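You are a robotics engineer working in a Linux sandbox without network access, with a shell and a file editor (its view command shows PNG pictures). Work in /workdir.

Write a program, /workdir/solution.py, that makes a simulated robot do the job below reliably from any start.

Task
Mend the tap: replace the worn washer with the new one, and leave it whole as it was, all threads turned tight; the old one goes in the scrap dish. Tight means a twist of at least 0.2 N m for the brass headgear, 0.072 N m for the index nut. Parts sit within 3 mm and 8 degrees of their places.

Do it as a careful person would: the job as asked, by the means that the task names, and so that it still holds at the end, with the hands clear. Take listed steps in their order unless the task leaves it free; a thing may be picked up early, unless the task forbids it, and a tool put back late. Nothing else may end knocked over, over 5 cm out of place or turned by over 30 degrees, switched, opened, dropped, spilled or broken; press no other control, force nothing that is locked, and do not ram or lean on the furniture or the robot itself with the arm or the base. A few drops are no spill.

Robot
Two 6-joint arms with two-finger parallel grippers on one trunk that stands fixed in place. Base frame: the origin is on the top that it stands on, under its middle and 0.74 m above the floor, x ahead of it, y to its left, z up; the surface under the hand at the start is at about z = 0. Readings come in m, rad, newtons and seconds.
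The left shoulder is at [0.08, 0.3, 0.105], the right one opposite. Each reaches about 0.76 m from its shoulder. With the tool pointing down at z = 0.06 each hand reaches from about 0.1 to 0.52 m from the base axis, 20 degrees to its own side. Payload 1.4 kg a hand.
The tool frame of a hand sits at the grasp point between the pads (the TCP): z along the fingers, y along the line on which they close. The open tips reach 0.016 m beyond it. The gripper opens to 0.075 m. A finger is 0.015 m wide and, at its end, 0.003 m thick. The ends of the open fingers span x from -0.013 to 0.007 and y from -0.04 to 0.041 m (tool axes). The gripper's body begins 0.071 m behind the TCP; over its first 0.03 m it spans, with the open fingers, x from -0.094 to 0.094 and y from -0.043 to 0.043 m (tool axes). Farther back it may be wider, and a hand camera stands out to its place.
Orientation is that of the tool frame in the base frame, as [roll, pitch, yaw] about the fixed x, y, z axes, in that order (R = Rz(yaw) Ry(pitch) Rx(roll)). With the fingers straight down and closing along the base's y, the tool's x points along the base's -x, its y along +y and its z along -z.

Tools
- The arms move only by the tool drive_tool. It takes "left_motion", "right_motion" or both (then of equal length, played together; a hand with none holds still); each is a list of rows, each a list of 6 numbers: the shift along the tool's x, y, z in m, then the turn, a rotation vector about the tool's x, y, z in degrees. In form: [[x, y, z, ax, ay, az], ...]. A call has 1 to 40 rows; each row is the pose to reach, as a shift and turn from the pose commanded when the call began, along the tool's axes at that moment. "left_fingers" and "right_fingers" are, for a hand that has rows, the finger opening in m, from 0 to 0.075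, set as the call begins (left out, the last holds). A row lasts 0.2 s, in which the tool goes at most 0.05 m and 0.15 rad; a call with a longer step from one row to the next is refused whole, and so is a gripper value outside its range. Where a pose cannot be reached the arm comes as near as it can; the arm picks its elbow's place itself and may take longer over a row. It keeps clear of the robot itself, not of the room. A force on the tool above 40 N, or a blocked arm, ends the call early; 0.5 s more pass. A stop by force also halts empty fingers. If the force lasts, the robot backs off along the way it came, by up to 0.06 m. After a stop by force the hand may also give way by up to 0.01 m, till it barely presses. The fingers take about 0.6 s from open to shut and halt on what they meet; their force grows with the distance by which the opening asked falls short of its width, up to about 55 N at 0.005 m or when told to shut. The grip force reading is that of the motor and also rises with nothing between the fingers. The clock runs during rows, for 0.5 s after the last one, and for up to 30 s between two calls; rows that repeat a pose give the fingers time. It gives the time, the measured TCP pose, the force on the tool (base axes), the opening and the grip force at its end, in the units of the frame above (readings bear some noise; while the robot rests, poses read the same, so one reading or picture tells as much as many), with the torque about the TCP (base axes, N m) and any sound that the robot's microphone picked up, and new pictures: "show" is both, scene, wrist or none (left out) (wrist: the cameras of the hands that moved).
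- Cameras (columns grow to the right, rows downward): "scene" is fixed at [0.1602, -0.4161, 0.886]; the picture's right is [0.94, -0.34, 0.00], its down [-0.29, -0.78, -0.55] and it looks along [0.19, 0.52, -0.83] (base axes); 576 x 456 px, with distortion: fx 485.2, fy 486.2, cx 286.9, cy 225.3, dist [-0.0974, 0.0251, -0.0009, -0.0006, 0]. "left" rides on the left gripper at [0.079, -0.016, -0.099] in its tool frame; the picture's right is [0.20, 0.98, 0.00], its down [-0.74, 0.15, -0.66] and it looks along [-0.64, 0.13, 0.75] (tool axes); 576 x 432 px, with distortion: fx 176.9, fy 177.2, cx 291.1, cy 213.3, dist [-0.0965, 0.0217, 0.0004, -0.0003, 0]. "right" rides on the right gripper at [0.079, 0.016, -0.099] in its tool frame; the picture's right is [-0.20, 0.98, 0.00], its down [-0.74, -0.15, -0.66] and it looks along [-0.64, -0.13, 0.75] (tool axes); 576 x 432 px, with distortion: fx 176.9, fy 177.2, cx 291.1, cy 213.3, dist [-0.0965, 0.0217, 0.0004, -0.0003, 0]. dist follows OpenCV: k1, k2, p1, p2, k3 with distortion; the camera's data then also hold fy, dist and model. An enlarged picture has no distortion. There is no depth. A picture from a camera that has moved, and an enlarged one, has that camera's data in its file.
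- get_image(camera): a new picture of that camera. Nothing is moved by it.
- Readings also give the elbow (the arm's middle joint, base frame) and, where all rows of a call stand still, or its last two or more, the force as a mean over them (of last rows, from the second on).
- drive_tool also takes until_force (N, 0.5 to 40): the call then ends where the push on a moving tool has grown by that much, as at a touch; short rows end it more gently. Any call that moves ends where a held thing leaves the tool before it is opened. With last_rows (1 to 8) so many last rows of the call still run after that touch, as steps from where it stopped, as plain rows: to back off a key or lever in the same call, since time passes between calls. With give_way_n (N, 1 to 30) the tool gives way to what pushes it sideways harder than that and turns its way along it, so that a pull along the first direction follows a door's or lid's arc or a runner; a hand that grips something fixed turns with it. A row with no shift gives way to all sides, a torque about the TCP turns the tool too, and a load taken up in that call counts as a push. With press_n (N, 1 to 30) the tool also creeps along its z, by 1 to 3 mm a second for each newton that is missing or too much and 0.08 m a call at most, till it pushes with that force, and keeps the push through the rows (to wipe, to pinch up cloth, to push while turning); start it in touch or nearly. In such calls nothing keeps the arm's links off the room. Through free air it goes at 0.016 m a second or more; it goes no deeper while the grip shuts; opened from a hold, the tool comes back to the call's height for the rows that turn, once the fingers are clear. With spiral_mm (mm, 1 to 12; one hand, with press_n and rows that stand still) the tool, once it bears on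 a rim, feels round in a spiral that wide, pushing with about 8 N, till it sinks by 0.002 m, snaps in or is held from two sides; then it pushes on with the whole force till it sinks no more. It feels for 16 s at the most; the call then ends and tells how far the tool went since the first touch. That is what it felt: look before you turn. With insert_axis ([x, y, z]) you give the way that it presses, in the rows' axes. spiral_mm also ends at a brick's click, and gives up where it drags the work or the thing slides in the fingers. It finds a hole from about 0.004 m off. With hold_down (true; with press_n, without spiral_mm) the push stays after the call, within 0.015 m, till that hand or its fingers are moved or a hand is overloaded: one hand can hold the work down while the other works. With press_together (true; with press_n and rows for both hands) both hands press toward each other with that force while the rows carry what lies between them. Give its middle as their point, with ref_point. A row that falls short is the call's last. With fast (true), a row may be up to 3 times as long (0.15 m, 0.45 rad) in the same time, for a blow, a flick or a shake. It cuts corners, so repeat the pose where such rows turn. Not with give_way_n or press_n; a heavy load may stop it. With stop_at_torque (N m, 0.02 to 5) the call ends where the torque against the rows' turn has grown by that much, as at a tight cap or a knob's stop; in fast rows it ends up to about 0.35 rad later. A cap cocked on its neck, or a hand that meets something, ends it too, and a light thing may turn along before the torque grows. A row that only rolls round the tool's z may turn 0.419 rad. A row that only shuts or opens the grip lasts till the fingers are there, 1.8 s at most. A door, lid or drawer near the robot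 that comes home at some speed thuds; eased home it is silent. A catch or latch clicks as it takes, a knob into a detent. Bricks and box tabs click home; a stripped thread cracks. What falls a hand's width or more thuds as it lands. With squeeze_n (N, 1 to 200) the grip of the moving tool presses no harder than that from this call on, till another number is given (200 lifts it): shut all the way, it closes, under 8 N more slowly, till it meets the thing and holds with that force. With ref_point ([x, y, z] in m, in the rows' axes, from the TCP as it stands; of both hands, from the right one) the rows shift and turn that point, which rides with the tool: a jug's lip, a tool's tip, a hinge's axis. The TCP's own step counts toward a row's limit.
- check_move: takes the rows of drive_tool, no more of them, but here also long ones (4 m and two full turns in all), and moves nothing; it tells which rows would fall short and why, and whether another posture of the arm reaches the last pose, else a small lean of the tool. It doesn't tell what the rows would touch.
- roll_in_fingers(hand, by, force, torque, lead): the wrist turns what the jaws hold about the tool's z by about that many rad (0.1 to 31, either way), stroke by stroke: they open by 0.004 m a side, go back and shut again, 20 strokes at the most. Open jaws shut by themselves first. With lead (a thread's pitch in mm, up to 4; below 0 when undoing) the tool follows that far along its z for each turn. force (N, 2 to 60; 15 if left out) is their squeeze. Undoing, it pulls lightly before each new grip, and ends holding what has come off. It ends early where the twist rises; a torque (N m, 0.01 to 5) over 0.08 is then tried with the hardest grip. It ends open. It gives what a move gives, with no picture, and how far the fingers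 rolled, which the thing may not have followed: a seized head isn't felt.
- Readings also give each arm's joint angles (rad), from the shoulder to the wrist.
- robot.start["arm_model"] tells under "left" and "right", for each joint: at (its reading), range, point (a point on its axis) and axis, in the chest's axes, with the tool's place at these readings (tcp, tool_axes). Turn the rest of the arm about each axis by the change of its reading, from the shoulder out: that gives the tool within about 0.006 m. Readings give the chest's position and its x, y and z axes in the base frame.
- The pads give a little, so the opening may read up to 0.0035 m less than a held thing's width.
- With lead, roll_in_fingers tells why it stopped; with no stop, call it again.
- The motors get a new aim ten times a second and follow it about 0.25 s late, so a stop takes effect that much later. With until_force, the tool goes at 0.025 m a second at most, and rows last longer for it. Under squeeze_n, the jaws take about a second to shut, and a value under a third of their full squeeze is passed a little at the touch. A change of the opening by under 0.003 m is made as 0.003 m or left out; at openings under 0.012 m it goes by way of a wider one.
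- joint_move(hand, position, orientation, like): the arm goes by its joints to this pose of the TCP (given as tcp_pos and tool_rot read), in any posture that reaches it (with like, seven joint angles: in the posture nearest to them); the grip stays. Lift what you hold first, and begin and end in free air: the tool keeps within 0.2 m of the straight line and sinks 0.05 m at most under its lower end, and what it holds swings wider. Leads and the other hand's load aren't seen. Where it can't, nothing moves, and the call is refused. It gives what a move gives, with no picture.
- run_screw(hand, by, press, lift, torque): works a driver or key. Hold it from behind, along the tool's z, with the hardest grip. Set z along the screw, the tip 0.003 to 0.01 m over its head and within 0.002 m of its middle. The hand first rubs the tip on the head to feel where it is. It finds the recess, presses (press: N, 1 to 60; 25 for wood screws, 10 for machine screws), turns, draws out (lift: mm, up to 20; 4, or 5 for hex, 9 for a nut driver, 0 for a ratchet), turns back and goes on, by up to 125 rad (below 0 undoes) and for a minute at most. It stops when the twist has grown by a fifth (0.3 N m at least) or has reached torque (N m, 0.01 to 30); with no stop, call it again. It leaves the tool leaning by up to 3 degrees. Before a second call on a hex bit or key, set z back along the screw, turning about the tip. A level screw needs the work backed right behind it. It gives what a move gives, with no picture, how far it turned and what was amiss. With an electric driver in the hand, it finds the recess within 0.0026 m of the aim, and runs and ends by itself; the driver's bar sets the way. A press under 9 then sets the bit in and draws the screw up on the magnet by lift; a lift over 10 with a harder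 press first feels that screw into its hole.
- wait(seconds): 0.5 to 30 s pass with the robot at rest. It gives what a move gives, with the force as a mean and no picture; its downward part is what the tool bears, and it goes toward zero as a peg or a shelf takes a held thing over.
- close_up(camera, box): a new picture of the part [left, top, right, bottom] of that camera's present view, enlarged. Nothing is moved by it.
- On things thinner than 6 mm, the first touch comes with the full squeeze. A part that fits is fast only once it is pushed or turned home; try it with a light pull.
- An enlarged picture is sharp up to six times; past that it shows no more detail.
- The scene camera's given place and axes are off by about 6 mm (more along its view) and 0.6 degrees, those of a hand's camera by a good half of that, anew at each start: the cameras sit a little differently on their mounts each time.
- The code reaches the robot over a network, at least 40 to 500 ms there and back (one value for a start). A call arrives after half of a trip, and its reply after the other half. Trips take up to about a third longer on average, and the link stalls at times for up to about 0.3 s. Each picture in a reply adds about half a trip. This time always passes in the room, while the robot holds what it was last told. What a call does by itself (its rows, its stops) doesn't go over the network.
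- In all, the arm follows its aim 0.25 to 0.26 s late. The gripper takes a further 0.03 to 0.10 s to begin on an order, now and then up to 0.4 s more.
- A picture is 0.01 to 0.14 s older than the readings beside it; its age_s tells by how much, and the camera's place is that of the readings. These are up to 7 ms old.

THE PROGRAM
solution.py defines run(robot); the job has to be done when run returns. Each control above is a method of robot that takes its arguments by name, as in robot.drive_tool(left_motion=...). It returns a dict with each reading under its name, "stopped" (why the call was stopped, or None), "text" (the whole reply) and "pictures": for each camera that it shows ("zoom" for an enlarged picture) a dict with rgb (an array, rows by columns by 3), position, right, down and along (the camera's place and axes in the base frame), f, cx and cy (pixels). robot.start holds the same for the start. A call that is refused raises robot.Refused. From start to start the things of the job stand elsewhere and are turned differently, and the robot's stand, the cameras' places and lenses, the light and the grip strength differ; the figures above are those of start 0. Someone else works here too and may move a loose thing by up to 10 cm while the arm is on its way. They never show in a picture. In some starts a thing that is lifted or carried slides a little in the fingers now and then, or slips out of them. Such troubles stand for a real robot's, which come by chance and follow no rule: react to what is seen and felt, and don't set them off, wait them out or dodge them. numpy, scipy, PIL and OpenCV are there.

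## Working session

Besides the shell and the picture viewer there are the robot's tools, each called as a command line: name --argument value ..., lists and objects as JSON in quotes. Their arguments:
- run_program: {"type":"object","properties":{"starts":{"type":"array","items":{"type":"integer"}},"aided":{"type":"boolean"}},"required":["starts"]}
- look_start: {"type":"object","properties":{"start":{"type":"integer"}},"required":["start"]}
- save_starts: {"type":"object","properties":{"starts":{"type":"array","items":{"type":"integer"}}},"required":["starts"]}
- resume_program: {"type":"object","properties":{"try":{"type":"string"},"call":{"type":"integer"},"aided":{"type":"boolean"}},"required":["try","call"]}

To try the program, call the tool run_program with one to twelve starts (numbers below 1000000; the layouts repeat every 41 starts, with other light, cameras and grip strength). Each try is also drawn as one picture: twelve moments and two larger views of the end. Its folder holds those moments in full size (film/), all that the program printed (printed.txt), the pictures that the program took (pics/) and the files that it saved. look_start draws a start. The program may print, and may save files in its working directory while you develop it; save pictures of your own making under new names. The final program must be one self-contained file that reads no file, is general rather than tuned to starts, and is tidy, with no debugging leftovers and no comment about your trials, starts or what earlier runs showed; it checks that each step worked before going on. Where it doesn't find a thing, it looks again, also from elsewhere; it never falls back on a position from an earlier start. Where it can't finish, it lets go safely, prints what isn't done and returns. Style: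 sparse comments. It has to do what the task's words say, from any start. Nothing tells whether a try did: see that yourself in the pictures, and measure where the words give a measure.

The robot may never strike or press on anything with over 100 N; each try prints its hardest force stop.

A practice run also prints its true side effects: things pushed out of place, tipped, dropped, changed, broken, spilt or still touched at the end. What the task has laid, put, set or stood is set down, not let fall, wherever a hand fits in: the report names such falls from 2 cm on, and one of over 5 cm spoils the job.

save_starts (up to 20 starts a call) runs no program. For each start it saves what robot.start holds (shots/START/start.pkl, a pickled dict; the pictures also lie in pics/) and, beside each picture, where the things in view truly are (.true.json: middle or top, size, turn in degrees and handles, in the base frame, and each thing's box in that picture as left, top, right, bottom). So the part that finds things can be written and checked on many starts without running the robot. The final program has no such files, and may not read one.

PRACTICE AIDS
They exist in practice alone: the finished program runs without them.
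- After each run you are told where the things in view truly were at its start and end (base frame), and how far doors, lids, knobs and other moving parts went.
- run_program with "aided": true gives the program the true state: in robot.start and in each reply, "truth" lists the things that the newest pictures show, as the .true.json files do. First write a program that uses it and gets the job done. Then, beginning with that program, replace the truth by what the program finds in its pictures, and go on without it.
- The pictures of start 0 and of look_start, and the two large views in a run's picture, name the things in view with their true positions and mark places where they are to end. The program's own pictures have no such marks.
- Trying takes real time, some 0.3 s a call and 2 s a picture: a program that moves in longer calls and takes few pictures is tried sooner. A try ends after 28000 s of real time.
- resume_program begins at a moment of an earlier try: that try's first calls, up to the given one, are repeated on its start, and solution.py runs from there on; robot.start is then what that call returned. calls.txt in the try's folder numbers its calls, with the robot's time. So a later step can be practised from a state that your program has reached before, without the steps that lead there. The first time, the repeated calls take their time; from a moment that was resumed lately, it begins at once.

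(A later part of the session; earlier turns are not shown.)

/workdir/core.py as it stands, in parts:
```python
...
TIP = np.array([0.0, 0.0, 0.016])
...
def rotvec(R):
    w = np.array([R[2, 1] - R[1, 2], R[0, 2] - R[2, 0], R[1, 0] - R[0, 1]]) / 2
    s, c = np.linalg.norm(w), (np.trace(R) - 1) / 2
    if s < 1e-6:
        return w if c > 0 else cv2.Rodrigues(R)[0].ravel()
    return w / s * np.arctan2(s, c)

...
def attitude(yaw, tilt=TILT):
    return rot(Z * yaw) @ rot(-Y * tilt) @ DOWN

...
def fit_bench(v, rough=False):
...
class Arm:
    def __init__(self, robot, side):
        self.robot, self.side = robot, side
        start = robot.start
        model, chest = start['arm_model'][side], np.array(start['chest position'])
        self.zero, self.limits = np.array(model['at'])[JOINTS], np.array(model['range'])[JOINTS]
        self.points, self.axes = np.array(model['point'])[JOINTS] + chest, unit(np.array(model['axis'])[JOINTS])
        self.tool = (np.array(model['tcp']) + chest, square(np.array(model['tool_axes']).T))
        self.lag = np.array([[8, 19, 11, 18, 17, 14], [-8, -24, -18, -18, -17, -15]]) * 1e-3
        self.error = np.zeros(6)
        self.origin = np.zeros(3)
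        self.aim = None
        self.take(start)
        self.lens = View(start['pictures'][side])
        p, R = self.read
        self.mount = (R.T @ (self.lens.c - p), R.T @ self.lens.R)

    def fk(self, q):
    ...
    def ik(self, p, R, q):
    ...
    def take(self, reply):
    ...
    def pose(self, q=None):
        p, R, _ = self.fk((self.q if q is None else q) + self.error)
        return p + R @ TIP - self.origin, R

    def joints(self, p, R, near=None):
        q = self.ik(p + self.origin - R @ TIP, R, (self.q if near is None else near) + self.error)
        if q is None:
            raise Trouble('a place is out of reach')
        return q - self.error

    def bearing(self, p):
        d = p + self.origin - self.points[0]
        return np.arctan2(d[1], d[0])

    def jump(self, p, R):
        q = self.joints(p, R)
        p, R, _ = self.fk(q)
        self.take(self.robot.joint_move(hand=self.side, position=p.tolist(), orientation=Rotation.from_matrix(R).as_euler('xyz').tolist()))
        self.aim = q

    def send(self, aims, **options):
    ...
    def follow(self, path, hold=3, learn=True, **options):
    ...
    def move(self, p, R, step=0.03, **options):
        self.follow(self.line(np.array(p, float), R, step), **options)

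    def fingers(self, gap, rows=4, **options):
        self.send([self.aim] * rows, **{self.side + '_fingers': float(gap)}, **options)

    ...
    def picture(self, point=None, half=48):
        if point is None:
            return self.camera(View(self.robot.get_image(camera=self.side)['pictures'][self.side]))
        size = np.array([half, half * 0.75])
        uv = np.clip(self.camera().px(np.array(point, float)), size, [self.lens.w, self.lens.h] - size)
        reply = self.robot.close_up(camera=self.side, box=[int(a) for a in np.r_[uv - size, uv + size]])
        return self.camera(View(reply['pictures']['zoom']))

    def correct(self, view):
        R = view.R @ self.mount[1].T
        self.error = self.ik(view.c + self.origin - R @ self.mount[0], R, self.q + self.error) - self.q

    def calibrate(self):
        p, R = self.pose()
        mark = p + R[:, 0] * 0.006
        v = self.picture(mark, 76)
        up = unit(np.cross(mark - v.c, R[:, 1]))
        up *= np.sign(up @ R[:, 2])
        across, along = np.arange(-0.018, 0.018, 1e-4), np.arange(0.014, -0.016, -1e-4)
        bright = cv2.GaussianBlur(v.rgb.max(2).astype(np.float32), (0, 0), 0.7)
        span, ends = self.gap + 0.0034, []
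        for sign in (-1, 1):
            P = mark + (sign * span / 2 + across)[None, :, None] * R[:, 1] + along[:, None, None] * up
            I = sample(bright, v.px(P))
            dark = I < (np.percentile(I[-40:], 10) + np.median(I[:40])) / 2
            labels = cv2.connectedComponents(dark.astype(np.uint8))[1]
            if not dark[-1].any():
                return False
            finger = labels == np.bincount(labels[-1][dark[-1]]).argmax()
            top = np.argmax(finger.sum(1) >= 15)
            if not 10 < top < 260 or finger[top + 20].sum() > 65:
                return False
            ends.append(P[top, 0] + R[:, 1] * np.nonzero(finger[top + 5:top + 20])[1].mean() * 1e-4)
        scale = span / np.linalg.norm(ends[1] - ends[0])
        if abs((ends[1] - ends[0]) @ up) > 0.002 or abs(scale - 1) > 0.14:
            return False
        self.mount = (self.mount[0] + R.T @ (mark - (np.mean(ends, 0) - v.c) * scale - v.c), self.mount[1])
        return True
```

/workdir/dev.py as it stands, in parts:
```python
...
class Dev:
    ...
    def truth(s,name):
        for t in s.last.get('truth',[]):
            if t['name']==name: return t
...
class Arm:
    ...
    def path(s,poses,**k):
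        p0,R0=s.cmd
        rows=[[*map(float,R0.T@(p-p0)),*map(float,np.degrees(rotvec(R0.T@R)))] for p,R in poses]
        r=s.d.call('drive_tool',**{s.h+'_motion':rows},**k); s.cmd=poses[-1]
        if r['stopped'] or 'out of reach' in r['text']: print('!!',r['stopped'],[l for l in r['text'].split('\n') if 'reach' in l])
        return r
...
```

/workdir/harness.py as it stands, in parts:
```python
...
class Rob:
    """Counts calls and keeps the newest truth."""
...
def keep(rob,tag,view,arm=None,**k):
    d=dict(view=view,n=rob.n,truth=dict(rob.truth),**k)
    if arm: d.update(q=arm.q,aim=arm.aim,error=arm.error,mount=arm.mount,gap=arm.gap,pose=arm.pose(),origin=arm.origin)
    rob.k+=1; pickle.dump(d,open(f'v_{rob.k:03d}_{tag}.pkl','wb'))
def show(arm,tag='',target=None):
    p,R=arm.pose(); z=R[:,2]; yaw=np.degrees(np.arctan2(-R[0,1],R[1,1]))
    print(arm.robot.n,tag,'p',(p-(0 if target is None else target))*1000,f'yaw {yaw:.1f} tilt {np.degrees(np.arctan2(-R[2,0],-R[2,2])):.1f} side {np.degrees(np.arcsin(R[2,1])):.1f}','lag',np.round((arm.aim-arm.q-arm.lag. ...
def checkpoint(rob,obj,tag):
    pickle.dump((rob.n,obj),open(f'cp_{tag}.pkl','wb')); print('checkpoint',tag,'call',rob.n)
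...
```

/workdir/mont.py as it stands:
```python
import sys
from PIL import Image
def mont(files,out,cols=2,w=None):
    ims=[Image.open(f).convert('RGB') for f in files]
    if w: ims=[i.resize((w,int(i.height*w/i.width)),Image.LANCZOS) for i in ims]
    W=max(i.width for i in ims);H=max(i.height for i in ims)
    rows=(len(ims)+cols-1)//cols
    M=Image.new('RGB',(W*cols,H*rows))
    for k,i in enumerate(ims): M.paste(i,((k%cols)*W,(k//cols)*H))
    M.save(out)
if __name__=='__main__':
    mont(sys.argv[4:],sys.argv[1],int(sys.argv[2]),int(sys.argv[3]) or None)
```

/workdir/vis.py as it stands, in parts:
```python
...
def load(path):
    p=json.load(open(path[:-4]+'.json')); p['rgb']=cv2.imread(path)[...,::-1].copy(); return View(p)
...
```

run_program --starts '[5,9,14]' --aided true

```text
start 5: the program ran to its end; ended at 38 s after 29 calls; force stops 0; side effects: none; picture: runs/010_start5/film.png
truly, at the start (base frame, m): new washer middle [0.392, 0.039, 0.029], turned 69.0 degrees; brass headgear middle [0.375, 0.2, 0.1], turned -90.0 degrees; chrome shroud middle [0.375, 0.2, 0.086], turned -90.0 degrees; cross handle middle [0.375, 0.2, 0.121], turned -90.0 degrees; marker ring middle [0.375, 0.2, 0.129], turned -90.0 degrees; index nut middle [0.375, 0.2, 0.139], turned -90.0 degrees; tap scrap top [0.375, 0.375, 0.013], turned -90.0 degrees; red shorts middle [0.412, -0.195, 0.033], its own corners (two of the hem, then the upper outer ends) [[0.363, -0.184, 0.001], [0.369, -0.302, 0.001], [0.478, -0.314, 0.004], [0.504, -0.166, 0.003]], the middle of its top edge [0.433, -0.271, 0.001], 18% lying open; spare tap body middle [0.358, 0.2, 0.039], turned -90.0 degrees; scrap dish middle [0.375, 0.375, 0.02], turned -90.0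 degrees; tap mending board middle [0.345, 0.2, 0.005], turned -90.0 degrees; tap leaflet middle [0.66, 0.239, 0.133], turned -87.0 degrees; teal t-shirt middle [0.419, 0.625, 0.035], its own corners (two of the hem, then the upper outer ends) [[0.338, 0.63, 0.002], [0.414, 0.648, 0.001], [0.435, 0.527, 0.001], [0.358, 0.698, 0.003]], the middle of its top edge [0.511, 0.572, 0.002], 17% lying open; tea towel middle [0.722, -0.161, 0.191], its own corners [[0.856, -0.15, 0.088], [0.611, -0.15, 0.066], [0.593, -0.172, 0.082], [0.833, -0.166, 0.065]], 10% lying open
truly, at the end (base frame, m): new washer middle [0.392, 0.039, 0.029], turned 69.0 degrees; brass headgear middle [0.375, 0.2, 0.1], turned -90.0 degrees; chrome shroud middle [0.375, 0.2, 0.086], turned -90.0 degrees; cross handle middle [0.375, 0.2, 0.121], turned -90.0 degrees; marker ring middle [0.375, 0.2, 0.129], turned -90.0 degrees; index nut middle [0.375, 0.2, 0.139], turned -90.0 degrees; tap scrap top [0.375, 0.375, 0.013], turned -90.0 degrees; red shorts middle [0.412, -0.195, 0.033], its own corners (two of the hem, then the upper outer ends) [[0.363, -0.184, 0.001], [0.369, -0.302, 0.001], [0.478, -0.314, 0.004], [0.504, -0.166, 0.003]], the middle of its top edge [0.433, -0.271, 0.001], 18% lying open; spare tap body middle [0.358, 0.2, 0.039], turned -90.0 degrees; tap mending board middle [0.345, 0.2, 0.005], turned -90.0 degrees; scrap dish middle [0.375, 0.375, 0.02], turned -90.0 degrees; tea towel middle [0.722, -0.161, 0.191], its own corners [[0.856, -0.15, 0.088], [0.611, -0.15, 0.066], [0.593, -0.172, 0.082], [0.833, -0.166, 0.065]], 10% lying open; tap leaflet middle [0.66, 0.239, 0.133], turned -87.0 degrees
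first q [ 0.   -0.39  1.87  1.39  1.57  0.  ] dp [-7.86  1.5   2.21] dR [ 0.85  1.38 -2.74] dq [  5.  -2. -11.  37.   3. -45.] 0.17 349
True [ 5.75  1.51 -3.11]
low q [-0.11 -0.45  2.37  0.95  1.57  0.05] dp [ 0.22 -0.22 -0.56] dR [ 0.44  1.42 -3.17] dq [ 10.  29. -16.  11.  -2. -46.] 0.29 197
first q [-0.01 -0.4   1.89  1.37  1.57  0.05] dp [-1.49 -0.25  0.11] dR [ 0.74  1.45 -2.74] dq [ 13.  20. -15.  20.   3. -37.] 0.16 342
    0 q [0.29 0.13 1.45 1.28 1.57 0.04] dp [-1.9   1.13 -0.02] dR [ 1.81  1.11 -2.56] dq [ 12.  21. -27.  34.  14. -39.] 0.09 211
   50 q [0.3  0.17 1.39 1.38 1.76 0.9 ] dp [-2.25  2.21 -0.1 ] dR [ 1.15  2.03 -2.7 ] dq [ -1.  28. -36.  38.  -1. -50.] 0.11 283
    0 q [0.29 0.14 1.44 1.28 1.57 0.04] dp [-2.08 -0.37  0.01] dR [ 1.97  1.06 -2.55] dq [ 18.  22. -29.  34.  19. -33.] 0.13 217
  -50 q [ 0.28  0.17  1.39  1.39  1.37 -0.83] dp [-0.14  1.95  1.01] dR [ 1.39  0.36 -2.58] dq [  6.  16. -25.  31.  13. -44.] 0.11 239
    0 q [0.29 0.14 1.44 1.28 1.57 0.04] dp [-2.05  0.56  0.03] dR [ 1.92  1.04 -2.37] dq [ 15.  20. -27.  34.  18. -33.] 0.13 226
right q [0.74 0.09 1.5  1.26 1.57 0.04] dp [ 1.32  4.98 -1.06] dR [ 2.29  0.3  -2.93] dq [ -0.  22. -24.  33.  11. -57.] 0.15 317
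right q [0.74 0.09 1.83 0.94 1.57 0.03] dp [ 2.1   4.3  -1.19] dR [ 2.48  0.27 -2.85] dq [  1.  27. -29.  35.  14. -55.] 0.15 294
right q [0.73 0.1  1.5  1.26 1.57 0.03] dp [ 1.42  4.59 -1.24] dR [ 2.36  0.22 -2.84] dq [  1.  23. -24.  32.  13. -54.] 0.13 312

start 9: the program ran to its end; ended at 37 s after 29 calls; force stops 0; side effects: none; picture: runs/010_start9/film.png
truly, at the start (base frame, m): new washer middle [0.324, 0.096, 0.029], turned 12.0 degrees; brass headgear middle [0.325, 0.2, 0.1], turned -90.0 degrees; chrome shroud middle [0.325, 0.2, 0.086], turned -90.0 degrees; cross handle middle [0.325, 0.2, 0.121], turned -90.0 degrees; marker ring middle [0.325, 0.2, 0.129], turned -90.0 degrees; index nut middle [0.325, 0.2, 0.139], turned -90.0 degrees; tap scrap top [0.325, 0.375, 0.013], turned -90.0 degrees; red shorts middle [0.362, -0.195, 0.033], its own corners (two of the hem, then the upper outer ends) [[0.313, -0.184, 0.001], [0.319, -0.302, 0.001], [0.428, -0.314, 0.004], [0.454, -0.166, 0.003]], the middle of its top edge [0.383, -0.271, 0.001], 18% lying open; scrap dish middle [0.325, 0.375, 0.02], turned -90.0 degrees; spare tap body middle [0.308, 0.2, 0.039], turned -90.0 degrees; tap mending board middle [0.295, 0.2, 0.005], turned -90.0 degrees; tap leaflet middle [0.632, 0.22, 0.133], turned -100.0 degrees; tea towel middle [0.672, -0.161, 0.191], its own corners [[0.806, -0.15, 0.088], [0.561, -0.15, 0.066], [0.543, -0.172, 0.082], [0.783, -0.166, 0.065]], 10% lying open; teal t-shirt middle [0.369, 0.625, 0.035], its own corners (two of the hem, then the upper outer ends) [[0.288, 0.63, 0.002], [0.364, 0.648, 0.001], [0.385, 0.527, 0.001], [0.308, 0.698, 0.003]], the middle of its top edge [0.461, 0.572, 0.002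], 17% lying open; tea towel middle [0.734, -0.159, -0.104], its own corners [[0.877, -0.149, -0.205], [0.611, -0.146, -0.229], [0.592, -0.165, -0.205], [0.863, -0.168, -0.225]], 10% lying open
truly, at the end (base frame, m): new washer middle [0.324, 0.096, 0.029], turned 12.0 degrees; brass headgear middle [0.325, 0.2, 0.1], turned -90.0 degrees; chrome shroud middle [0.325, 0.2, 0.086], turned -90.0 degrees; cross handle middle [0.325, 0.2, 0.121], turned -90.0 degrees; marker ring middle [0.325, 0.2, 0.129], turned -90.0 degrees; index nut middle [0.325, 0.2, 0.139], turned -90.0 degrees; tap scrap top [0.325, 0.375, 0.013], turned -90.0 degrees; red shorts middle [0.362, -0.195, 0.033], its own corners (two of the hem, then the upper outer ends) [[0.313, -0.184, 0.001], [0.319, -0.302, 0.001], [0.428, -0.314, 0.004], [0.454, -0.166, 0.003]], the middle of its top edge [0.383, -0.271, 0.001], 18% lying open; spare tap body middle [0.308, 0.2, 0.039], turned -90.0 degrees; tap mending board middle [0.295, 0.2, 0.005], turned -90.0 degrees; tea towel middle [0.672, -0.161, 0.191], its own corners [[0.806, -0.15, 0.088], [0.561, -0.15, 0.066], [0.543, -0.172, 0.082], [0.783, -0.166, 0.065]], 10% lying open; scrap dish middle [0.325, 0.375, 0.02], turned -90.0 degrees; tap leaflet middle [0.632, 0.22, 0.133], turned -100.0 degrees; tea towel middle [0.734, -0.159, -0.104], its own corners [[0.877, -0.149, -0.205], [0.611, -0.146, -0.229], [0.592, -0.165, -0.205], [0.863, -0.168, -0.225]], 10% lying open
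first q [-0.   -0.56  1.96  1.47  1.56 -0.01] dp [-3.24  0.38  1.78] dR [ 0.71 -0.25 -1.74] dq [ 13. -13.  -2.  11.   7. -20.] 0.17 325
!! None ["left hand out of reach, approached as far as the arm can: row 3 (row 3: the arm would meet the robot's body; short by 0.009 m and 0.017 rad)"]
False [0. 0. 0.]
low q [-0.12 -0.67  2.31  1.24  1.56  0.01] dp [2.01 3.47 0.68] dR [ 0.3  -0.86 -2.37] dq [-22.  -6.   1. -10. -13. -62.] 0.32 222
!! None ['left hand out of reach, approached as far as the arm can: row 4 (row 4: joint 4 at its end (1 is at the shoulder); short by 0.022 m and 0.017 rad)']
first q [ 0.02 -0.55  1.91  1.51  1.58  0.05] dp [-4.74  0.53  1.82] dR [ 0.8   0.02 -1.74] dq [ 15. -13.  -3.  16.   9. -18.] 0.17 329
    0 q [ 0.35 -0.    1.56  1.33  1.58  0.02] dp [-3.02  2.18  1.49] dR [ 1.14 -0.37 -1.72] dq [ 10. -11.   5.   7.  15. -25.] 0.12 213
   50 q [0.36 0.02 1.53 1.42 1.78 0.9 ] dp [-4.17 -0.76  1.33] dR [ 1.1   0.18 -1.89] dq [ 18.  -4.  -1.  12.  14. -18.] 0.13 268
    0 q [ 0.36 -0.01  1.55  1.33  1.58  0.02] dp [-3.6   1.14  1.15] dR [ 1.21 -0.43 -1.94] dq [ 15. -13.   8.   5.  16. -24.] 0.16 219
  -50 q [ 0.34  0.02  1.52  1.42  1.36 -0.85] dp [0.78 5.   1.83] dR [ 0.45 -0.48 -1.96] dq [-12.  -3.  -4.  12.   2. -48.] 0.15 228
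    0 q [ 0.35 -0.01  1.55  1.33  1.57  0.02] dp [-3.47  2.54  1.53] dR [ 1.13 -0.47 -1.69] dq [  9. -15.   8.   5.  15. -25.] 0.15 207
right q [0.86 0.   1.57 1.3  1.56 0.01] dp [-0.32  4.17  0.17] dR [ 1.05 -0.93 -2.15] dq [  7.  -9.   8.   5.  15. -36.] 0.17 267
right q [ 0.86 -0.03  1.92  0.99  1.56  0.03] dp [-0.2   4.48  0.18] dR [ 1.2  -0.83 -2.1 ] dq [  6.  -7.   5.   9.  16. -36.] 0.15 261
right q [0.86 0.   1.57 1.3  1.56 0.02] dp [-0.29  4.31 -0.04] dR [ 1.11 -1.02 -2.02] dq [  7. -10.   9.   4.  18. -34.] 0.19 271

start 14: the program ran to its end; ended at 35 s after 29 calls; force stops 0; side effects: none; picture: runs/010_start14/film.png
truly, at the start (base frame, m): new washer middle [0.352, 0.016, 0.029], turned -73.0 degrees; brass headgear middle [0.325, 0.15, 0.1], turned -90.0 degrees; chrome shroud middle [0.325, 0.15, 0.086], turned -90.0 degrees; cross handle middle [0.325, 0.15, 0.121], turned -90.0 degrees; marker ring middle [0.325, 0.15, 0.129], turned -90.0 degrees; index nut middle [0.325, 0.15, 0.139], turned -90.0 degrees; tap scrap top [0.325, 0.325, 0.013], turned -90.0 degrees; red shorts middle [0.362, -0.245, 0.033], its own corners (two of the hem, then the upper outer ends) [[0.313, -0.234, 0.001], [0.319, -0.352, 0.001], [0.428, -0.364, 0.004], [0.454, -0.216, 0.003]], the middle of its top edge [0.383, -0.321, 0.001], 18% lying open; scrap dish middle [0.325, 0.325, 0.02], turned -90.0 degrees; spare tap body middle [0.308, 0.15, 0.039], turned -90.0 degrees; tap mending board middle [0.295, 0.15, 0.005], turned -90.0 degrees; tap leaflet middle [0.627, 0.178, 0.133], turned -90.0 degrees; tea towel middle [0.672, -0.211, 0.191], its own corners [[0.806, -0.2, 0.088], [0.561, -0.2, 0.066], [0.543, -0.222, 0.082],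 [0.783, -0.216, 0.065]], 10% lying open; teal t-shirt middle [0.369, 0.575, 0.035], its own corners (two of the hem, then the upper outer ends) [[0.288, 0.58, 0.002], [0.364, 0.598, 0.001], [0.385, 0.477, 0.001], [0.308, 0.648, 0.003]], the middle of its top edge [0.461, 0.522, 0.002], 17% lying open; tea towel middle [0.734, -0.209, -0.104], its own corners [[0.877, -0.199, -0.205], [0.611, -0.196, -0.229], [0.592, -0.215, -0.205], [0.863, -0.218, -0.225]], 10% lying open
truly, at the end (base frame, m): new washer middle [0.352, 0.016, 0.029], turned -73.0 degrees; brass headgear middle [0.325, 0.15, 0.1], turned -90.0 degrees; chrome shroud middle [0.325, 0.15, 0.086], turned -90.0 degrees; cross handle middle [0.325, 0.15, 0.121], turned -90.0 degrees; marker ring middle [0.325, 0.15, 0.129], turned -90.0 degrees; index nut middle [0.325, 0.15, 0.139], turned -90.0 degrees; tap scrap top [0.325, 0.325, 0.013], turned -90.0 degrees; red shorts middle [0.362, -0.245, 0.033], its own corners (two of the hem, then the upper outer ends) [[0.313, -0.234, 0.001], [0.319, -0.352, 0.001], [0.428, -0.364, 0.004], [0.454, -0.216, 0.003]], the middle of its top edge [0.383, -0.321, 0.001], 18% lying open; spare tap body middle [0.308, 0.15, 0.039], turned -90.0 degrees; tap mending board middle [0.295, 0.15, 0.005], turned -90.0 degrees; tea towel middle [0.672, -0.211, 0.191], its own corners [[0.806, -0.2, 0.088], [0.561, -0.2, 0.066], [0.543, -0.222, 0.082], [0.783, -0.216, 0.065]], 10% lying open; scrap dish middle [0.325, 0.325, 0.02], turned -90.0 degrees; tea towel middle [0.734, -0.209, -0.104], its own corners [[0.877, -0.199, -0.205], [0.611, -0.196, -0.229], [0.592, -0.215, -0.205], [0.863, -0.218, -0.225]], 10% lying open; tap leaflet middle [0.627, 0.178, 0.133],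 turned -90.0 degrees
first q [ 0.36 -0.54  1.95  1.45  1.57  0.01] dp [-0.79 -6.84 -5.07] dR [-3.01  0.28  2.65] dq [-18. -15.  30. -29. -41.  42.] 0.12 360
!! None ["left hand out of reach, approached as far as the arm can: row 3 (row 3: the arm would meet the robot's body; short by 0.006 m and 0.0 rad)"]
False [0. 0. 0.]
low q [ 0.28 -0.66  2.29  1.26  1.59 -0.03] dp [ 5.14 -5.34 -5.93] dR [-3.34 -0.99  2.49] dq [-46. -13.  30. -50. -50.  10.] 0.14 287
!! None ['left hand out of reach, approached as far as the arm can: row 4 (row 4: joint 4 at its end (1 is at the shoulder); short by 0.02 m and 0.035 rad)']
first q [ 0.39 -0.51  1.89  1.5   1.62 -0.02] dp [-2.31 -6.42 -6.1 ] dR [-2.96  0.5   2.63] dq [-18. -17.  33. -26. -42.  41.] 0.11 370
    0 q [ 0.53  0.07  1.45  1.36  1.63 -0.03] dp [-2.69 -5.97 -7.03] dR [-2.46  0.78  2.67] dq [ -5. -12.  41. -36. -32.  52.] 0.15 305
   50 q [0.54 0.12 1.38 1.47 1.83 0.83] dp [-0.91  0.39 -7.02] dR [-2.63  0.47  2.74] dq [-26. -24.  54. -39. -39.  30.] 0.1 290
    0 q [ 0.53  0.08  1.43  1.37  1.64 -0.04] dp [-2.   -4.61 -6.93] dR [-2.5   0.75  2.62] dq [-10. -13.  42. -36. -33.  46.] 0.14 303
  -50 q [ 0.52  0.1   1.39  1.46  1.43 -0.91] dp [-5.39 -4.53 -6.3 ] dR [-2.62  1.38  2.9 ] dq [ -9. -19.  46. -35. -43.  50.] 0.14 286
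    0 q [ 0.53  0.08  1.43  1.37  1.63 -0.04] dp [-2.01 -5.11 -6.82] dR [-2.52  0.77  2.88] dq [ -9. -12.  41. -36. -32.  52.] 0.14 306
right q [ 0.99  0.17  1.36  1.36  1.62 -0.05] dp [ -6.03  -2.2  -10.2 ] dR [-1.49  2.09  2.32] dq [ -6. -17.  60. -43. -35.  44.] 0.11 286
right q [ 0.99  0.15  1.71  1.03  1.62 -0.04] dp [ -4.59  -2.08 -10.18] dR [-1.32  1.97  2.38] dq [ -8.   1.  38. -37. -32.  43.] 0.1 238
right q [ 0.98  0.16  1.37  1.35  1.62 -0.05] dp [ -5.53  -1.98 -10.12] dR [-1.57  2.04  2.46] dq [ -8. -18.  61. -44. -34.  46.] 0.1 286
```

```bash
cd /workdir && python3 - <<'E'
s=open('core.py').read()
s=s.replace("""        self.origin = np.zeros(3)
        self.aim = None
        self.take(start)
""","""        self.origin, self.shift = np.zeros((2, 3))
        self.take(start)
        self.aim = self.q
""")
s=s.replace("return p + R @ TIP - self.origin, R","return p + R @ TIP + self.shift - self.origin, R")
s=s.replace("q = self.ik(p + self.origin - R @ TIP, R,","q = self.ik(p + self.origin - self.shift - R @ TIP, R,")
a=s.index("    def correct(self, view):"); b=s.index("    def calibrate")
s=s[:a]+"""    def correct(self, view):
        R = view.R @ self.mount[1].T
        tip = view.c - R @ (self.mount[0] - TIP)
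        self.shift = np.zeros(3)
        w = np.array([1e3] * 3 + [200] * 3)
        for _ in range(2):
            p0, R0, J = self.fk(self.q + self.error)
            e = np.r_[tip + self.origin - R @ TIP - p0, rotvec(R @ R0.T)]
            A = np.vstack([J * w[:, None], np.eye(6) * 25])
            self.error = self.error + np.linalg.lstsq(A, np.r_[e * w, -self.error * 25], rcond=None)[0]
        self.shift = tip - self.pose()[0]

"""+s[b:]
open('core.py','w').write(s)
E
cat > job.py <<'E'
from harness import *
class Job:
    def __init__(s,rob):
        s.rob=rob; s.L=Arm(rob,'left'); s.R=Arm(rob,'right')
    def attach(s,rob): s.rob=s.L.robot=s.R.robot=rob
    def look(s,rough=False,tag=None):
        L=s.L; v=fit_bench(L.picture(),rough); L.correct(v)
        if tag: keep(s.rob,tag,v,L)
        return v
    def zoom(s,tag,P,half=48):
        v=s.L.picture(P,half); keep(s.rob,tag,v,s.L); return v
    def tr(s,*names):
        for n in names:
            t=s.rob.truth.get(n)
            print('   T',n,None if t is None else ((np.array(t['centre'])-s.L.origin)*1000,t['yaw'],t['tilt'],t['foot_top_z']))
    def begin(s):
        L,R=s.L,s.R
        T=np.array(s.rob.truth['index nut']['centre']); T[2]=0
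        p,_=R.pose(); R.move([p[0],p[1],.21],attitude(0,.45))
        p,_=L.pose(); L.move([p[0],p[1],.2],attitude(0,.4))
        L.origin=T; s.az=L.bearing(np.zeros(3))
        P=np.array([-.05,0,.2]); L.jump(P,attitude(s.az,.4)); s.look(True)
        P=np.array([-.12,-.1,.2]); L.move(P,attitude(L.bearing(P),.4))
        P[2]=.075; L.move(P,attitude(L.bearing(P))); print('calibrated',L.calibrate())
        P[2]=.19; L.move(P,attitude(L.bearing(P),.35))
        L.move([0,0,.17],attitude(s.az)); s.look()
    def turn(s,z0,z1,a0,a1,**k):
        L=s.L; n=int(abs(a1-a0)/.12)+1; q=L.q; path=[]
        for i in range(1,n+1):
            q=L.joints(np.array([0,0,z0+(z1-z0)*i/n]),attitude(s.az+a0+(a1-a0)*i/n),q); path.append(q)
        L.follow(path,**k)
def resume(robot,path):
    n,J=pickle.load(open(path,'rb')); rob=Rob(robot,n); J.attach(rob); return rob,J
E
cat > solution.py <<'E'
import sys; sys.path.insert(0,'/workdir')
from job import *
def run(robot):
    rob=Rob(robot); J=Job(rob); L=J.L; J.begin(); A=np.radians(50)
    L.move([0,0,.155],attitude(J.az-A),left_fingers=.032); J.look(); show(L,'above')
    checkpoint(rob,J,'above')
    z=.1365
    L.move([0,0,z],attitude(J.az-A),step=.006); J.look(); show(L,'down'); J.zoom('down',[0,0,.13]); J.tr('index nut')
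    for i in range(4):
        L.fingers(0,rows=6,squeeze_n=20); show(L,'grip')
        if i==0: J.zoom('grip',[0,0,.13])
        J.turn(z,z+.0005,-A,A,learn=False); show(L,'turned'); J.zoom('turned',[0,0,.13]); J.tr('index nut','cross handle','brass headgear')
        L.fingers(.03); J.turn(z,z,A,-A); show(L,'back')
    checkpoint(rob,J,'four')
E
```

```text
(no output)
```

run_program --starts '[0]' --aided true

```text
start 0: the program ran to its end; ended at 80 s after 36 calls; force stops 0; side effects: none; picture: runs/011_start0/film.png
truly, at the start (base frame, m): new washer middle [0.433, -0.032, 0.029], turned -34.0 degrees; brass headgear middle [0.375, 0.1, 0.1], turned -90.0 degrees; chrome shroud middle [0.375, 0.1, 0.086], turned -90.0 degrees; cross handle middle [0.375, 0.1, 0.121], turned -90.0 degrees; marker ring middle [0.375, 0.1, 0.129], turned -90.0 degrees; index nut middle [0.375, 0.1, 0.139], turned -90.0 degrees; tap scrap top [0.375, 0.275, 0.013], turned -90.0 degrees; red shorts middle [0.411, -0.294, 0.033], its own corners (two of the hem, then the upper outer ends) [[0.363, -0.284, 0.001], [0.369, -0.402, 0.001], [0.478, -0.414, 0.005], [0.504, -0.266, 0.003]], the middle of its top edge [0.433, -0.371, 0.001], 18% lying open; scrap dish middle [0.375, 0.275, 0.02], turned -90.0 degrees; spare tap body middle [0.358, 0.1, 0.039], turned -90.0 degrees; tap mending board middle [0.345, 0.1, 0.005], turned -90.0 degrees; teal t-shirt middle [0.419, 0.525, 0.035], its own corners (two of the hem, then the upper outer ends) [[0.338, 0.53, 0.002], [0.414, 0.548, 0.001], [0.435, 0.427, 0.001], [0.358, 0.598, 0.003]], the middle of its top edge [0.511, 0.472, 0.002], 17% lying open; tea towel middle [0.722, -0.261, 0.191],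 its own corners [[0.856, -0.25, 0.088], [0.611, -0.25, 0.066], [0.593, -0.272, 0.082], [0.833, -0.266, 0.065]], 10% lying open; tap leaflet middle [0.673, 0.097, 0.133], turned -91.0 degrees; tea towel middle [0.784, -0.259, -0.104], its own corners [[0.927, -0.249, -0.205], [0.661, -0.246, -0.229], [0.642, -0.265, -0.205], [0.913, -0.268, -0.225]], 10% lying open
truly, at the end (base frame, m): new washer middle [0.433, -0.032, 0.029], turned -34.0 degrees; brass headgear middle [0.375, 0.1, 0.102], turned -52.0 degrees; chrome shroud middle [0.375, 0.1, 0.088], turned -52.0 degrees; cross handle middle [0.375, 0.1, 0.123], turned -51.0 degrees; marker ring middle [0.375, 0.1, 0.131], turned -51.0 degrees; index nut middle [0.375, 0.1, 0.141], turned -50.0 degrees; tap scrap top [0.375, 0.275, 0.013], turned -90.0 degrees; spare tap body middle [0.358, 0.1, 0.039], turned -90.0 degrees; tap mending board middle [0.345, 0.1, 0.005], turned -90.0 degrees; red shorts middle [0.411, -0.294, 0.033], its own corners (two of the hem, then the upper outer ends) [[0.363, -0.284, 0.001], [0.369, -0.402, 0.001], [0.478, -0.414, 0.004], [0.504, -0.266, 0.003]], the middle of its top edge [0.433, -0.371, 0.001], 18% lying open; scrap dish middle [0.375, 0.275, 0.02], turned -90.0 degrees; tap leaflet middle [0.673, 0.097, 0.133], turned -91.0 degrees; tea towel middle [0.722, -0.261, 0.191], its own corners [[0.856, -0.25, 0.088], [0.611, -0.25, 0.066], [0.593, -0.272, 0.082], [0.833, -0.266, 0.065]], 10% lying open; teal t-shirt middle [0.419, 0.525, 0.035], its own corners (two of the hem, then the upper outer ends) [[0.338, 0.53, 0.002], [0.414, 0.548, 0.001], [0.435, 0.427, 0.001], [0.358, 0.598, 0.003]], the middle of its top edge [0.511, 0.472, 0.002], 17% lying open
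 [  1.88   1.15 133.03] yaw 17.3 tilt 15.4 side 0.4 lag [  0.  -1. -15.  17.  -9.   7.] F [-1.7  1.8 -0.6] T [ 0.04 -0.02 -0.06] gap 20.6 16.3
   T index nut (array([  0.,   0., 139.]), 15.0, 0, [0.132, 0.146])
   T cross handle (array([  0.,   0., 121.]), 15.0, 0, [0.115, 0.127])
   T brass headgear (array([  0.,   0., 100.]), 14.0, 0, [0.059, 0.141])
21 back p [ -0.86   1.22 137.1 ] yaw -82.3 tilt 15.0 side -0.1 lag [ 2.  3. -2. -2.  0. -0.] F [-0.9  0.1 -1.2] T [-0.03  0.01  0.05] gap 29.6 0.1
22 grip p [  1.68   1.05 137.27] yaw -82.3 tilt 15.0 side 0.5 lag [ 2.  3. -2.  6. -6. -0.] F [-1.1  0.7 -1.1] T [ 0.07 -0.08  0.01] gap 19.1 16.3
23 turned p [  1.19   0.79 137.89] yaw 17.1 tilt 15.5 side 0.0 lag [ 0.  3. -1.  5. -5.  9.] F [0.7 0.1 0.1] T [ 0.06  0.11 -0.02] gap 19.1 16.5
   T index nut (array([  0.,   0., 140.]), 114.0, 0, [0.133, 0.147])
   T cross handle (array([  0.,   0., 122.]), 114.0, 0, [0.116, 0.128])
   T brass headgear (array([  0.,   0., 101.]), 113.0, 0, [0.06, 0.142])
26 back p [ -0.5   -0.35 137.05] yaw -82.3 tilt 14.9 side -0.0 lag [-2. -0.  2. -2. -1. -3.] F [0.3 0.4 0.1] T [-0.01 -0.02  0.  ] gap 30.2 0.0
27 grip p [  2.2   -0.58 137.09] yaw -82.3 tilt 15.0 side 0.6 lag [-1. -1.  2.  7. -6. -1.] F [ 0.4 -0.7  0.4] T [ 0.05 -0.02  0.02] gap 19.4 16.5
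28 turned p [  2.56   1.26 137.57] yaw 17.3 tilt 16.0 side -0.1 lag [  1.   8. -10.  16. -10.   8.] F [ 0.   0.2 -0.7] T [ 0.03  0.01 -0.05] gap 19.4 16.1
   T index nut (array([  0.,   0., 140.]), -147.0, 0, [0.133, 0.147])
   T cross handle (array([  0.,   0., 122.]), -147.0, 0, [0.116, 0.128])
   T brass headgear (array([  0.,   0., 101.]), -148.0, 0, [0.06, 0.142])
31 back p [ -0.13  -0.31 136.81] yaw -82.4 tilt 14.9 side 0.1 lag [-2.  0.  1. -0. -2. -2.] F [-0.6  0.9  0.3] T [-0.01  0.02  0.03] gap 30.2 0.0
32 grip p [  2.19  -0.06 136.8 ] yaw -82.3 tilt 14.9 side 0.6 lag [-1. -0.  1.  7. -7. -1.] F [ 1.6 -0.7  0.5] T [ 0.08 -0.05  0.04] gap 19.1 16.2
33 turned p [  2.19   1.11 137.35] yaw 17.3 tilt 15.8 side 0.0 lag [  0.   4.  -5.  10. -10.   6.] F [1.5 0.3 0.3] T [ 0.06  0.03 -0.03] gap 19.1 16.4
   T index nut (array([  0.,   0., 141.]), -50.0, 0, [0.134, 0.148])
   T cross handle (array([  0.,   0., 123.]), -51.0, 0, [0.117, 0.129])
   T brass headgear (array([  0.,   0., 102.]), -52.0, 0, [0.061, 0.143])
36 back p [ -0.8   -0.59 136.46] yaw -82.5 tilt 15.1 side 0.0 lag [-2.  2. -3.  2.  1. -0.] F [-0.4  0.8 -1. ] T [-0.01  0.    0.01] gap 29.9 0.2
checkpoint four call 36
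```

```bash
cd /workdir && head -12 runs/011_start0/printed.txt; python3 mont.py /tmp/m.png 3 480 $(ls runs/011_start0/pics/*zoom.png | tail -6); sed -n 1,40p runs/011_start0/calls.txt | cut -c1-150
```

```text
calibrated True
12 above p [  0.42   0.04 154.46] yaw -82.3 tilt 15.5 side -0.4 lag [ 2.  2. -5.  3.  3.  1.] F [ 0.8 -0.8  1. ] T [0.05 0.01 0.02] gap 32.2 0.0
checkpoint above call 12
14 down p [  1.4   -0.71 132.21] yaw -82.3 tilt 14.7 side -0.6 lag [ -0. -12.   3.  -0.   0.  -3.] F [ 1.3 -0.5  0.8] T [-0.03  0.02  0.01] gap 32.2 0.1
   T index nut (array([  0.,   0., 139.]), -90.0, 0, [0.132, 0.146])
16 grip p [  1.43  -0.14 132.37] yaw -82.3 tilt 14.6 side -0.6 lag [  0. -11.   4.  -2.  -2.  -3.] F [ 1.6 -0.5  0.5] T [0.   0.04 0.  ] gap 20.6 15.9
18 turned p [  1.88   1.15 133.03] yaw 17.3 tilt 15.4 side 0.4 lag [  0.  -1. -15.  17.  -9.   7.] F [-1.7  1.8 -0.6] T [ 0.04 -0.02 -0.06] gap 20.6 16.3
   T index nut (array([  0.,   0., 139.]), 15.0, 0, [0.132, 0.146])
   T cross handle (array([  0.,   0., 121.]), 15.0, 0, [0.115, 0.127])
   T brass headgear (array([  0.,   0., 100.]), 14.0, 0, [0.059, 0.141])
21 back p [ -0.86   1.22 137.1 ] yaw -82.3 tilt 15.0 side -0.1 lag [ 2.  3. -2. -2.  0. -0.] F [-0.9  0.1 -1.2] T [-0.03  0.01  0.05] gap 29.6 0.1
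22 grip p [  1.68   1.05 137.27] yaw -82.3 tilt 15.0 side 0.5 lag [ 2.  3. -2.  6. -6. -0.] F [-1.1  0.7 -1.1] T [ 0.07 -0.08  0.01] gap 19.1 16.3
1 2.5 s drive_tool
2 4.8 s drive_tool
3 6.1 s joint_move
4 6.3 s get_image
5 9.1 s drive_tool
6 11.6 s drive_tool
7 11.8 s close_up
8 14.2 s drive_tool
9 16.9 s drive_tool
10 17.2 s get_image
11 20.4 s drive_tool
12 20.6 s get_image
13 22.8 s drive_tool
14 23.0 s get_image
15 23.4 s close_up
16 26.2 s drive_tool
17 26.4 s close_up
18 31.0 s drive_tool
19 31.3 s close_up
20 33.1 s drive_tool
21 37.8 s drive_tool
22 40.7 s drive_tool
23 45.2 s drive_tool
24 45.5 s close_up
25 47.3 s drive_tool
26 51.8 s drive_tool
27 54.5 s drive_tool
28 59.0 s drive_tool
29 59.2 s close_up
30 61.0 s drive_tool
31 65.8 s drive_tool
32 68.5 s drive_tool
33 73.5 s drive_tool
34 73.7 s close_up
35 75.5 s drive_tool
36 80.1 s drive_tool
```

View /tmp/m.png

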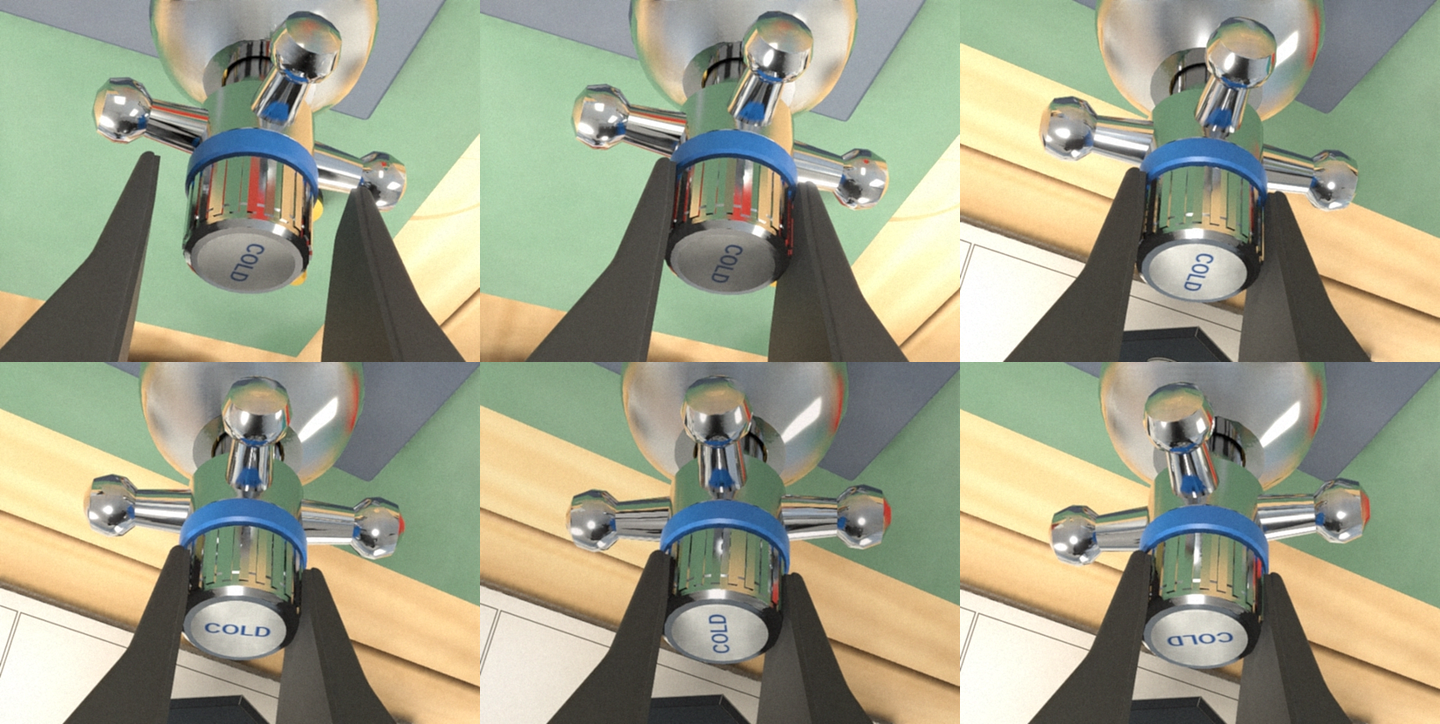

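```bash
cd /workdir && cat > solution.py <<'E'
import sys; sys.path.insert(0,'/workdir')
from job import *
def run(robot):
    rob=Rob(robot); J=Job(rob); L=J.L; J.begin()
    L.move([-.03,-.04,.175],attitude(J.az,.33))
    mid=np.array([0,-2.5,-3.5,0,0,0])*1e-3; half=np.array([8,21,14,18,17,14])*1e-3
    log=[]
    for j in range(5):
        for rows in (1,4):
            out=[]
            for a in (1.0,1.2,1.4,1.6,1.8,2.2,2.8):
                o=[]
                for sg in (1,1,-1,-1):
                    q=L.q; c=q+mid; p=c.copy(); p[j]+=sg*a*half[j]
                    L.send([c]+[p]*rows+[c]); d=L.q-q; log.append((j,rows,a,sg,q,d)); o.append(d[j]*1000)
                out.append(f'{a}: '+' '.join(f'{x:.1f}' for x in o))
            print(j,rows,' | '.join(out))
    pickle.dump(log,open('log.pkl','wb'))
E
```

```text
(no output)
```

run_program --starts '[0]' --aided true

```text
start 0: the program ran to its end; ended at 473 s after 291 calls; force stops 0; side effects: none; picture: runs/012_start0/film.png
truly, at the start (base frame, m): new washer middle [0.433, -0.032, 0.029], turned -34.0 degrees; brass headgear middle [0.375, 0.1, 0.1], turned -90.0 degrees; chrome shroud middle [0.375, 0.1, 0.086], turned -90.0 degrees; cross handle middle [0.375, 0.1, 0.121], turned -90.0 degrees; marker ring middle [0.375, 0.1, 0.129], turned -90.0 degrees; index nut middle [0.375, 0.1, 0.139], turned -90.0 degrees; tap scrap top [0.375, 0.275, 0.013], turned -90.0 degrees; red shorts middle [0.411, -0.294, 0.033], its own corners (two of the hem, then the upper outer ends) [[0.363, -0.284, 0.001], [0.369, -0.402, 0.001], [0.478, -0.414, 0.005], [0.504, -0.266, 0.003]], the middle of its top edge [0.433, -0.371, 0.001], 18% lying open; scrap dish middle [0.375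, 0.275, 0.02], turned -90.0 degrees; spare tap body middle [0.358, 0.1, 0.039], turned -90.0 degrees; tap mending board middle [0.345, 0.1, 0.005], turned -90.0 degrees; teal t-shirt middle [0.419, 0.525, 0.035], its own corners (two of the hem, then the upper outer ends) [[0.338, 0.53, 0.002], [0.414, 0.548, 0.001], [0.435, 0.427, 0.001], [0.358, 0.598, 0.003]], the middle of its top edge [0.511, 0.472, 0.002], 17% lying open; tea towel middle [0.722, -0.261, 0.191], its own corners [[0.856, -0.25, 0.088], [0.611, -0.25, 0.066], [0.593, -0.272, 0.082], [0.833, -0.266, 0.065]], 10% lying open; tap leaflet middle [0.673, 0.097, 0.133], turned -91.0 degrees; tea towel middle [0.784, -0.259, -0.104], its own corners [[0.927, -0.249, -0.205], [0.661, -0.246, -0.229], [0.642, -0.265, -0.205], [0.913, -0.268, -0.225]], 10% lying open
truly, at the end (base frame, m): new washer middle [0.433, -0.032, 0.029], turned -34.0 degrees; brass headgear middle [0.375, 0.1, 0.1], turned -90.0 degrees; chrome shroud middle [0.375, 0.1, 0.086], turned -90.0 degrees; cross handle middle [0.375, 0.1, 0.121], turned -90.0 degrees; marker ring middle [0.375, 0.1, 0.129], turned -90.0 degrees; index nut middle [0.375, 0.1, 0.139], turned -90.0 degrees; tap scrap top [0.375, 0.275, 0.013], turned -90.0 degrees; spare tap body middle [0.358, 0.1, 0.039], turned -90.0 degrees; tap mending board middle [0.345, 0.1, 0.005], turned -90.0 degrees; red shorts middle [0.411, -0.294, 0.033], its own corners (two of the hem, then the upper outer ends) [[0.363, -0.284, 0.001], [0.369, -0.402, 0.001], [0.478, -0.414, 0.004], [0.504, -0.266, 0.003]], the middle of its top edge [0.433, -0.371, 0.001], 18% lying open; scrap dish middle [0.375, 0.275, 0.02], turned -90.0 degrees; tea towel middle [0.722, -0.261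, 0.191], its own corners [[0.856, -0.25, 0.088], [0.611, -0.25, 0.066], [0.593, -0.272, 0.082], [0.833, -0.266, 0.065]], 10% lying open; tap leaflet middle [0.673, 0.097, 0.133], turned -91.0 degrees
calibrated True
0 1 1.0: 3.1 1.6 0.2 -0.2 | 1.2: 0.1 0.4 -0.2 0.2 | 1.4: 1.9 1.1 0.7 -0.3 | 1.6: 1.5 1.1 0.2 -0.2 | 1.8: 1.9 1.1 1.4 0.9 | 2.2: 2.6 3.0 1.4 -0.2 | 2.8: 4.7 2.0 -0.7 0.2
0 4 1.0: 0.3 -0.0 0.2 0.2 | 1.2: 2.2 0.8 1.3 -0.7 | 1.4: 0.3 3.1 0.9 0.0 | 1.6: 2.0 3.3 -0.2 0.9 | 1.8: 4.5 5.2 0.2 -0.2 | 2.2: 5.1 7.1 -3.4 -3.6 | 2.8: 8.3 10.7 -9.5 -9.1
1 1 1.0: 0.1 -0.4 -0.9 0.0 | 1.2: -0.0 -0.0 0.1 -0.1 | 1.4: 0.2 -0.1 -0.1 -0.2 | 1.6: 0.1 -0.0 -1.2 -1.0 | 1.8: 0.2 0.1 -4.1 -1.1 | 2.2: 1.9 1.5 -5.4 -3.5 | 2.8: 12.2 7.5 -14.0 -14.3
1 4 1.0: -0.1 0.1 -0.1 -0.1 | 1.2: 5.6 1.3 -0.2 -0.8 | 1.4: 4.5 0.2 -9.0 -4.8 | 1.6: 5.8 3.0 -5.9 -6.0 | 1.8: 10.1 7.8 -14.6 -14.5 | 2.2: 24.8 29.2 -10.6 -15.2 | 2.8: 31.4 38.6 -20.7 -28.2
2 1 1.0: 0.2 -0.1 -0.1 0.3 | 1.2: 0.0 0.2 -0.1 -0.1 | 1.4: 4.1 0.0 -0.1 -0.1 | 1.6: 0.0 0.0 -0.1 -0.2 | 1.8: 0.1 -0.1 -0.0 0.0 | 2.2: 6.6 10.3 -1.0 -1.7 | 2.8: 8.9 9.7 -1.3 -0.2
2 4 1.0: 7.0 2.0 -0.2 0.0 | 1.2: 3.7 1.1 -1.0 -0.3 | 1.4: 0.4 2.8 -0.0 0.1 | 1.6: 0.1 5.1 -1.3 -7.1 | 1.8: 4.9 2.9 -11.3 -5.3 | 2.2: 13.6 19.2 -5.3 -5.9 | 2.8: 18.8 10.0 -15.4 -13.7
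3 1 1.0: -0.4 0.0 0.1 0.1 | 1.2: 0.0 0.0 -0.1 0.5 | 1.4: 0.1 -0.1 -0.1 -0.0 | 1.6: 0.1 -0.5 -0.4 -0.0 | 1.8: 0.5 -0.0 -0.7 -1.0 | 2.2: 1.1 0.2 -2.7 -2.5 | 2.8: 7.2 8.8 -5.1 -8.8
3 4 1.0: -0.2 0.2 -0.4 -0.0 | 1.2: -0.0 0.1 -0.0 -2.8 | 1.4: 2.8 2.0 -0.3 -0.5 | 1.6: 6.0 3.4 0.5 -0.4 | 1.8: 1.5 12.1 -8.4 -12.3 | 2.2: 7.6 15.6 -21.1 -17.8 | 2.8: 23.2 17.8 -31.4 -26.0
4 1 1.0: 0.1 0.0 -0.1 -0.1 | 1.2: -0.0 0.2 -0.1 -0.3 | 1.4: 0.3 0.0 -0.3 0.3 | 1.6: 2.0 0.1 -0.1 -0.1 | 1.8: 5.3 3.9 -2.0 -0.3 | 2.2: 4.4 4.7 -3.5 -3.3 | 2.8: 7.0 7.2 -7.3 -8.8
4 4 1.0: 1.8 0.0 -2.2 0.1 | 1.2: 4.1 3.0 -0.0 0.0 | 1.4: 5.0 4.0 -0.1 -0.1 | 1.6: 7.0 5.4 -5.2 -6.3 | 1.8: 13.2 12.2 -10.1 -9.1 | 2.2: 13.9 16.0 -14.2 -13.9 | 2.8: 17.5 17.5 -17.7 -20.8
```

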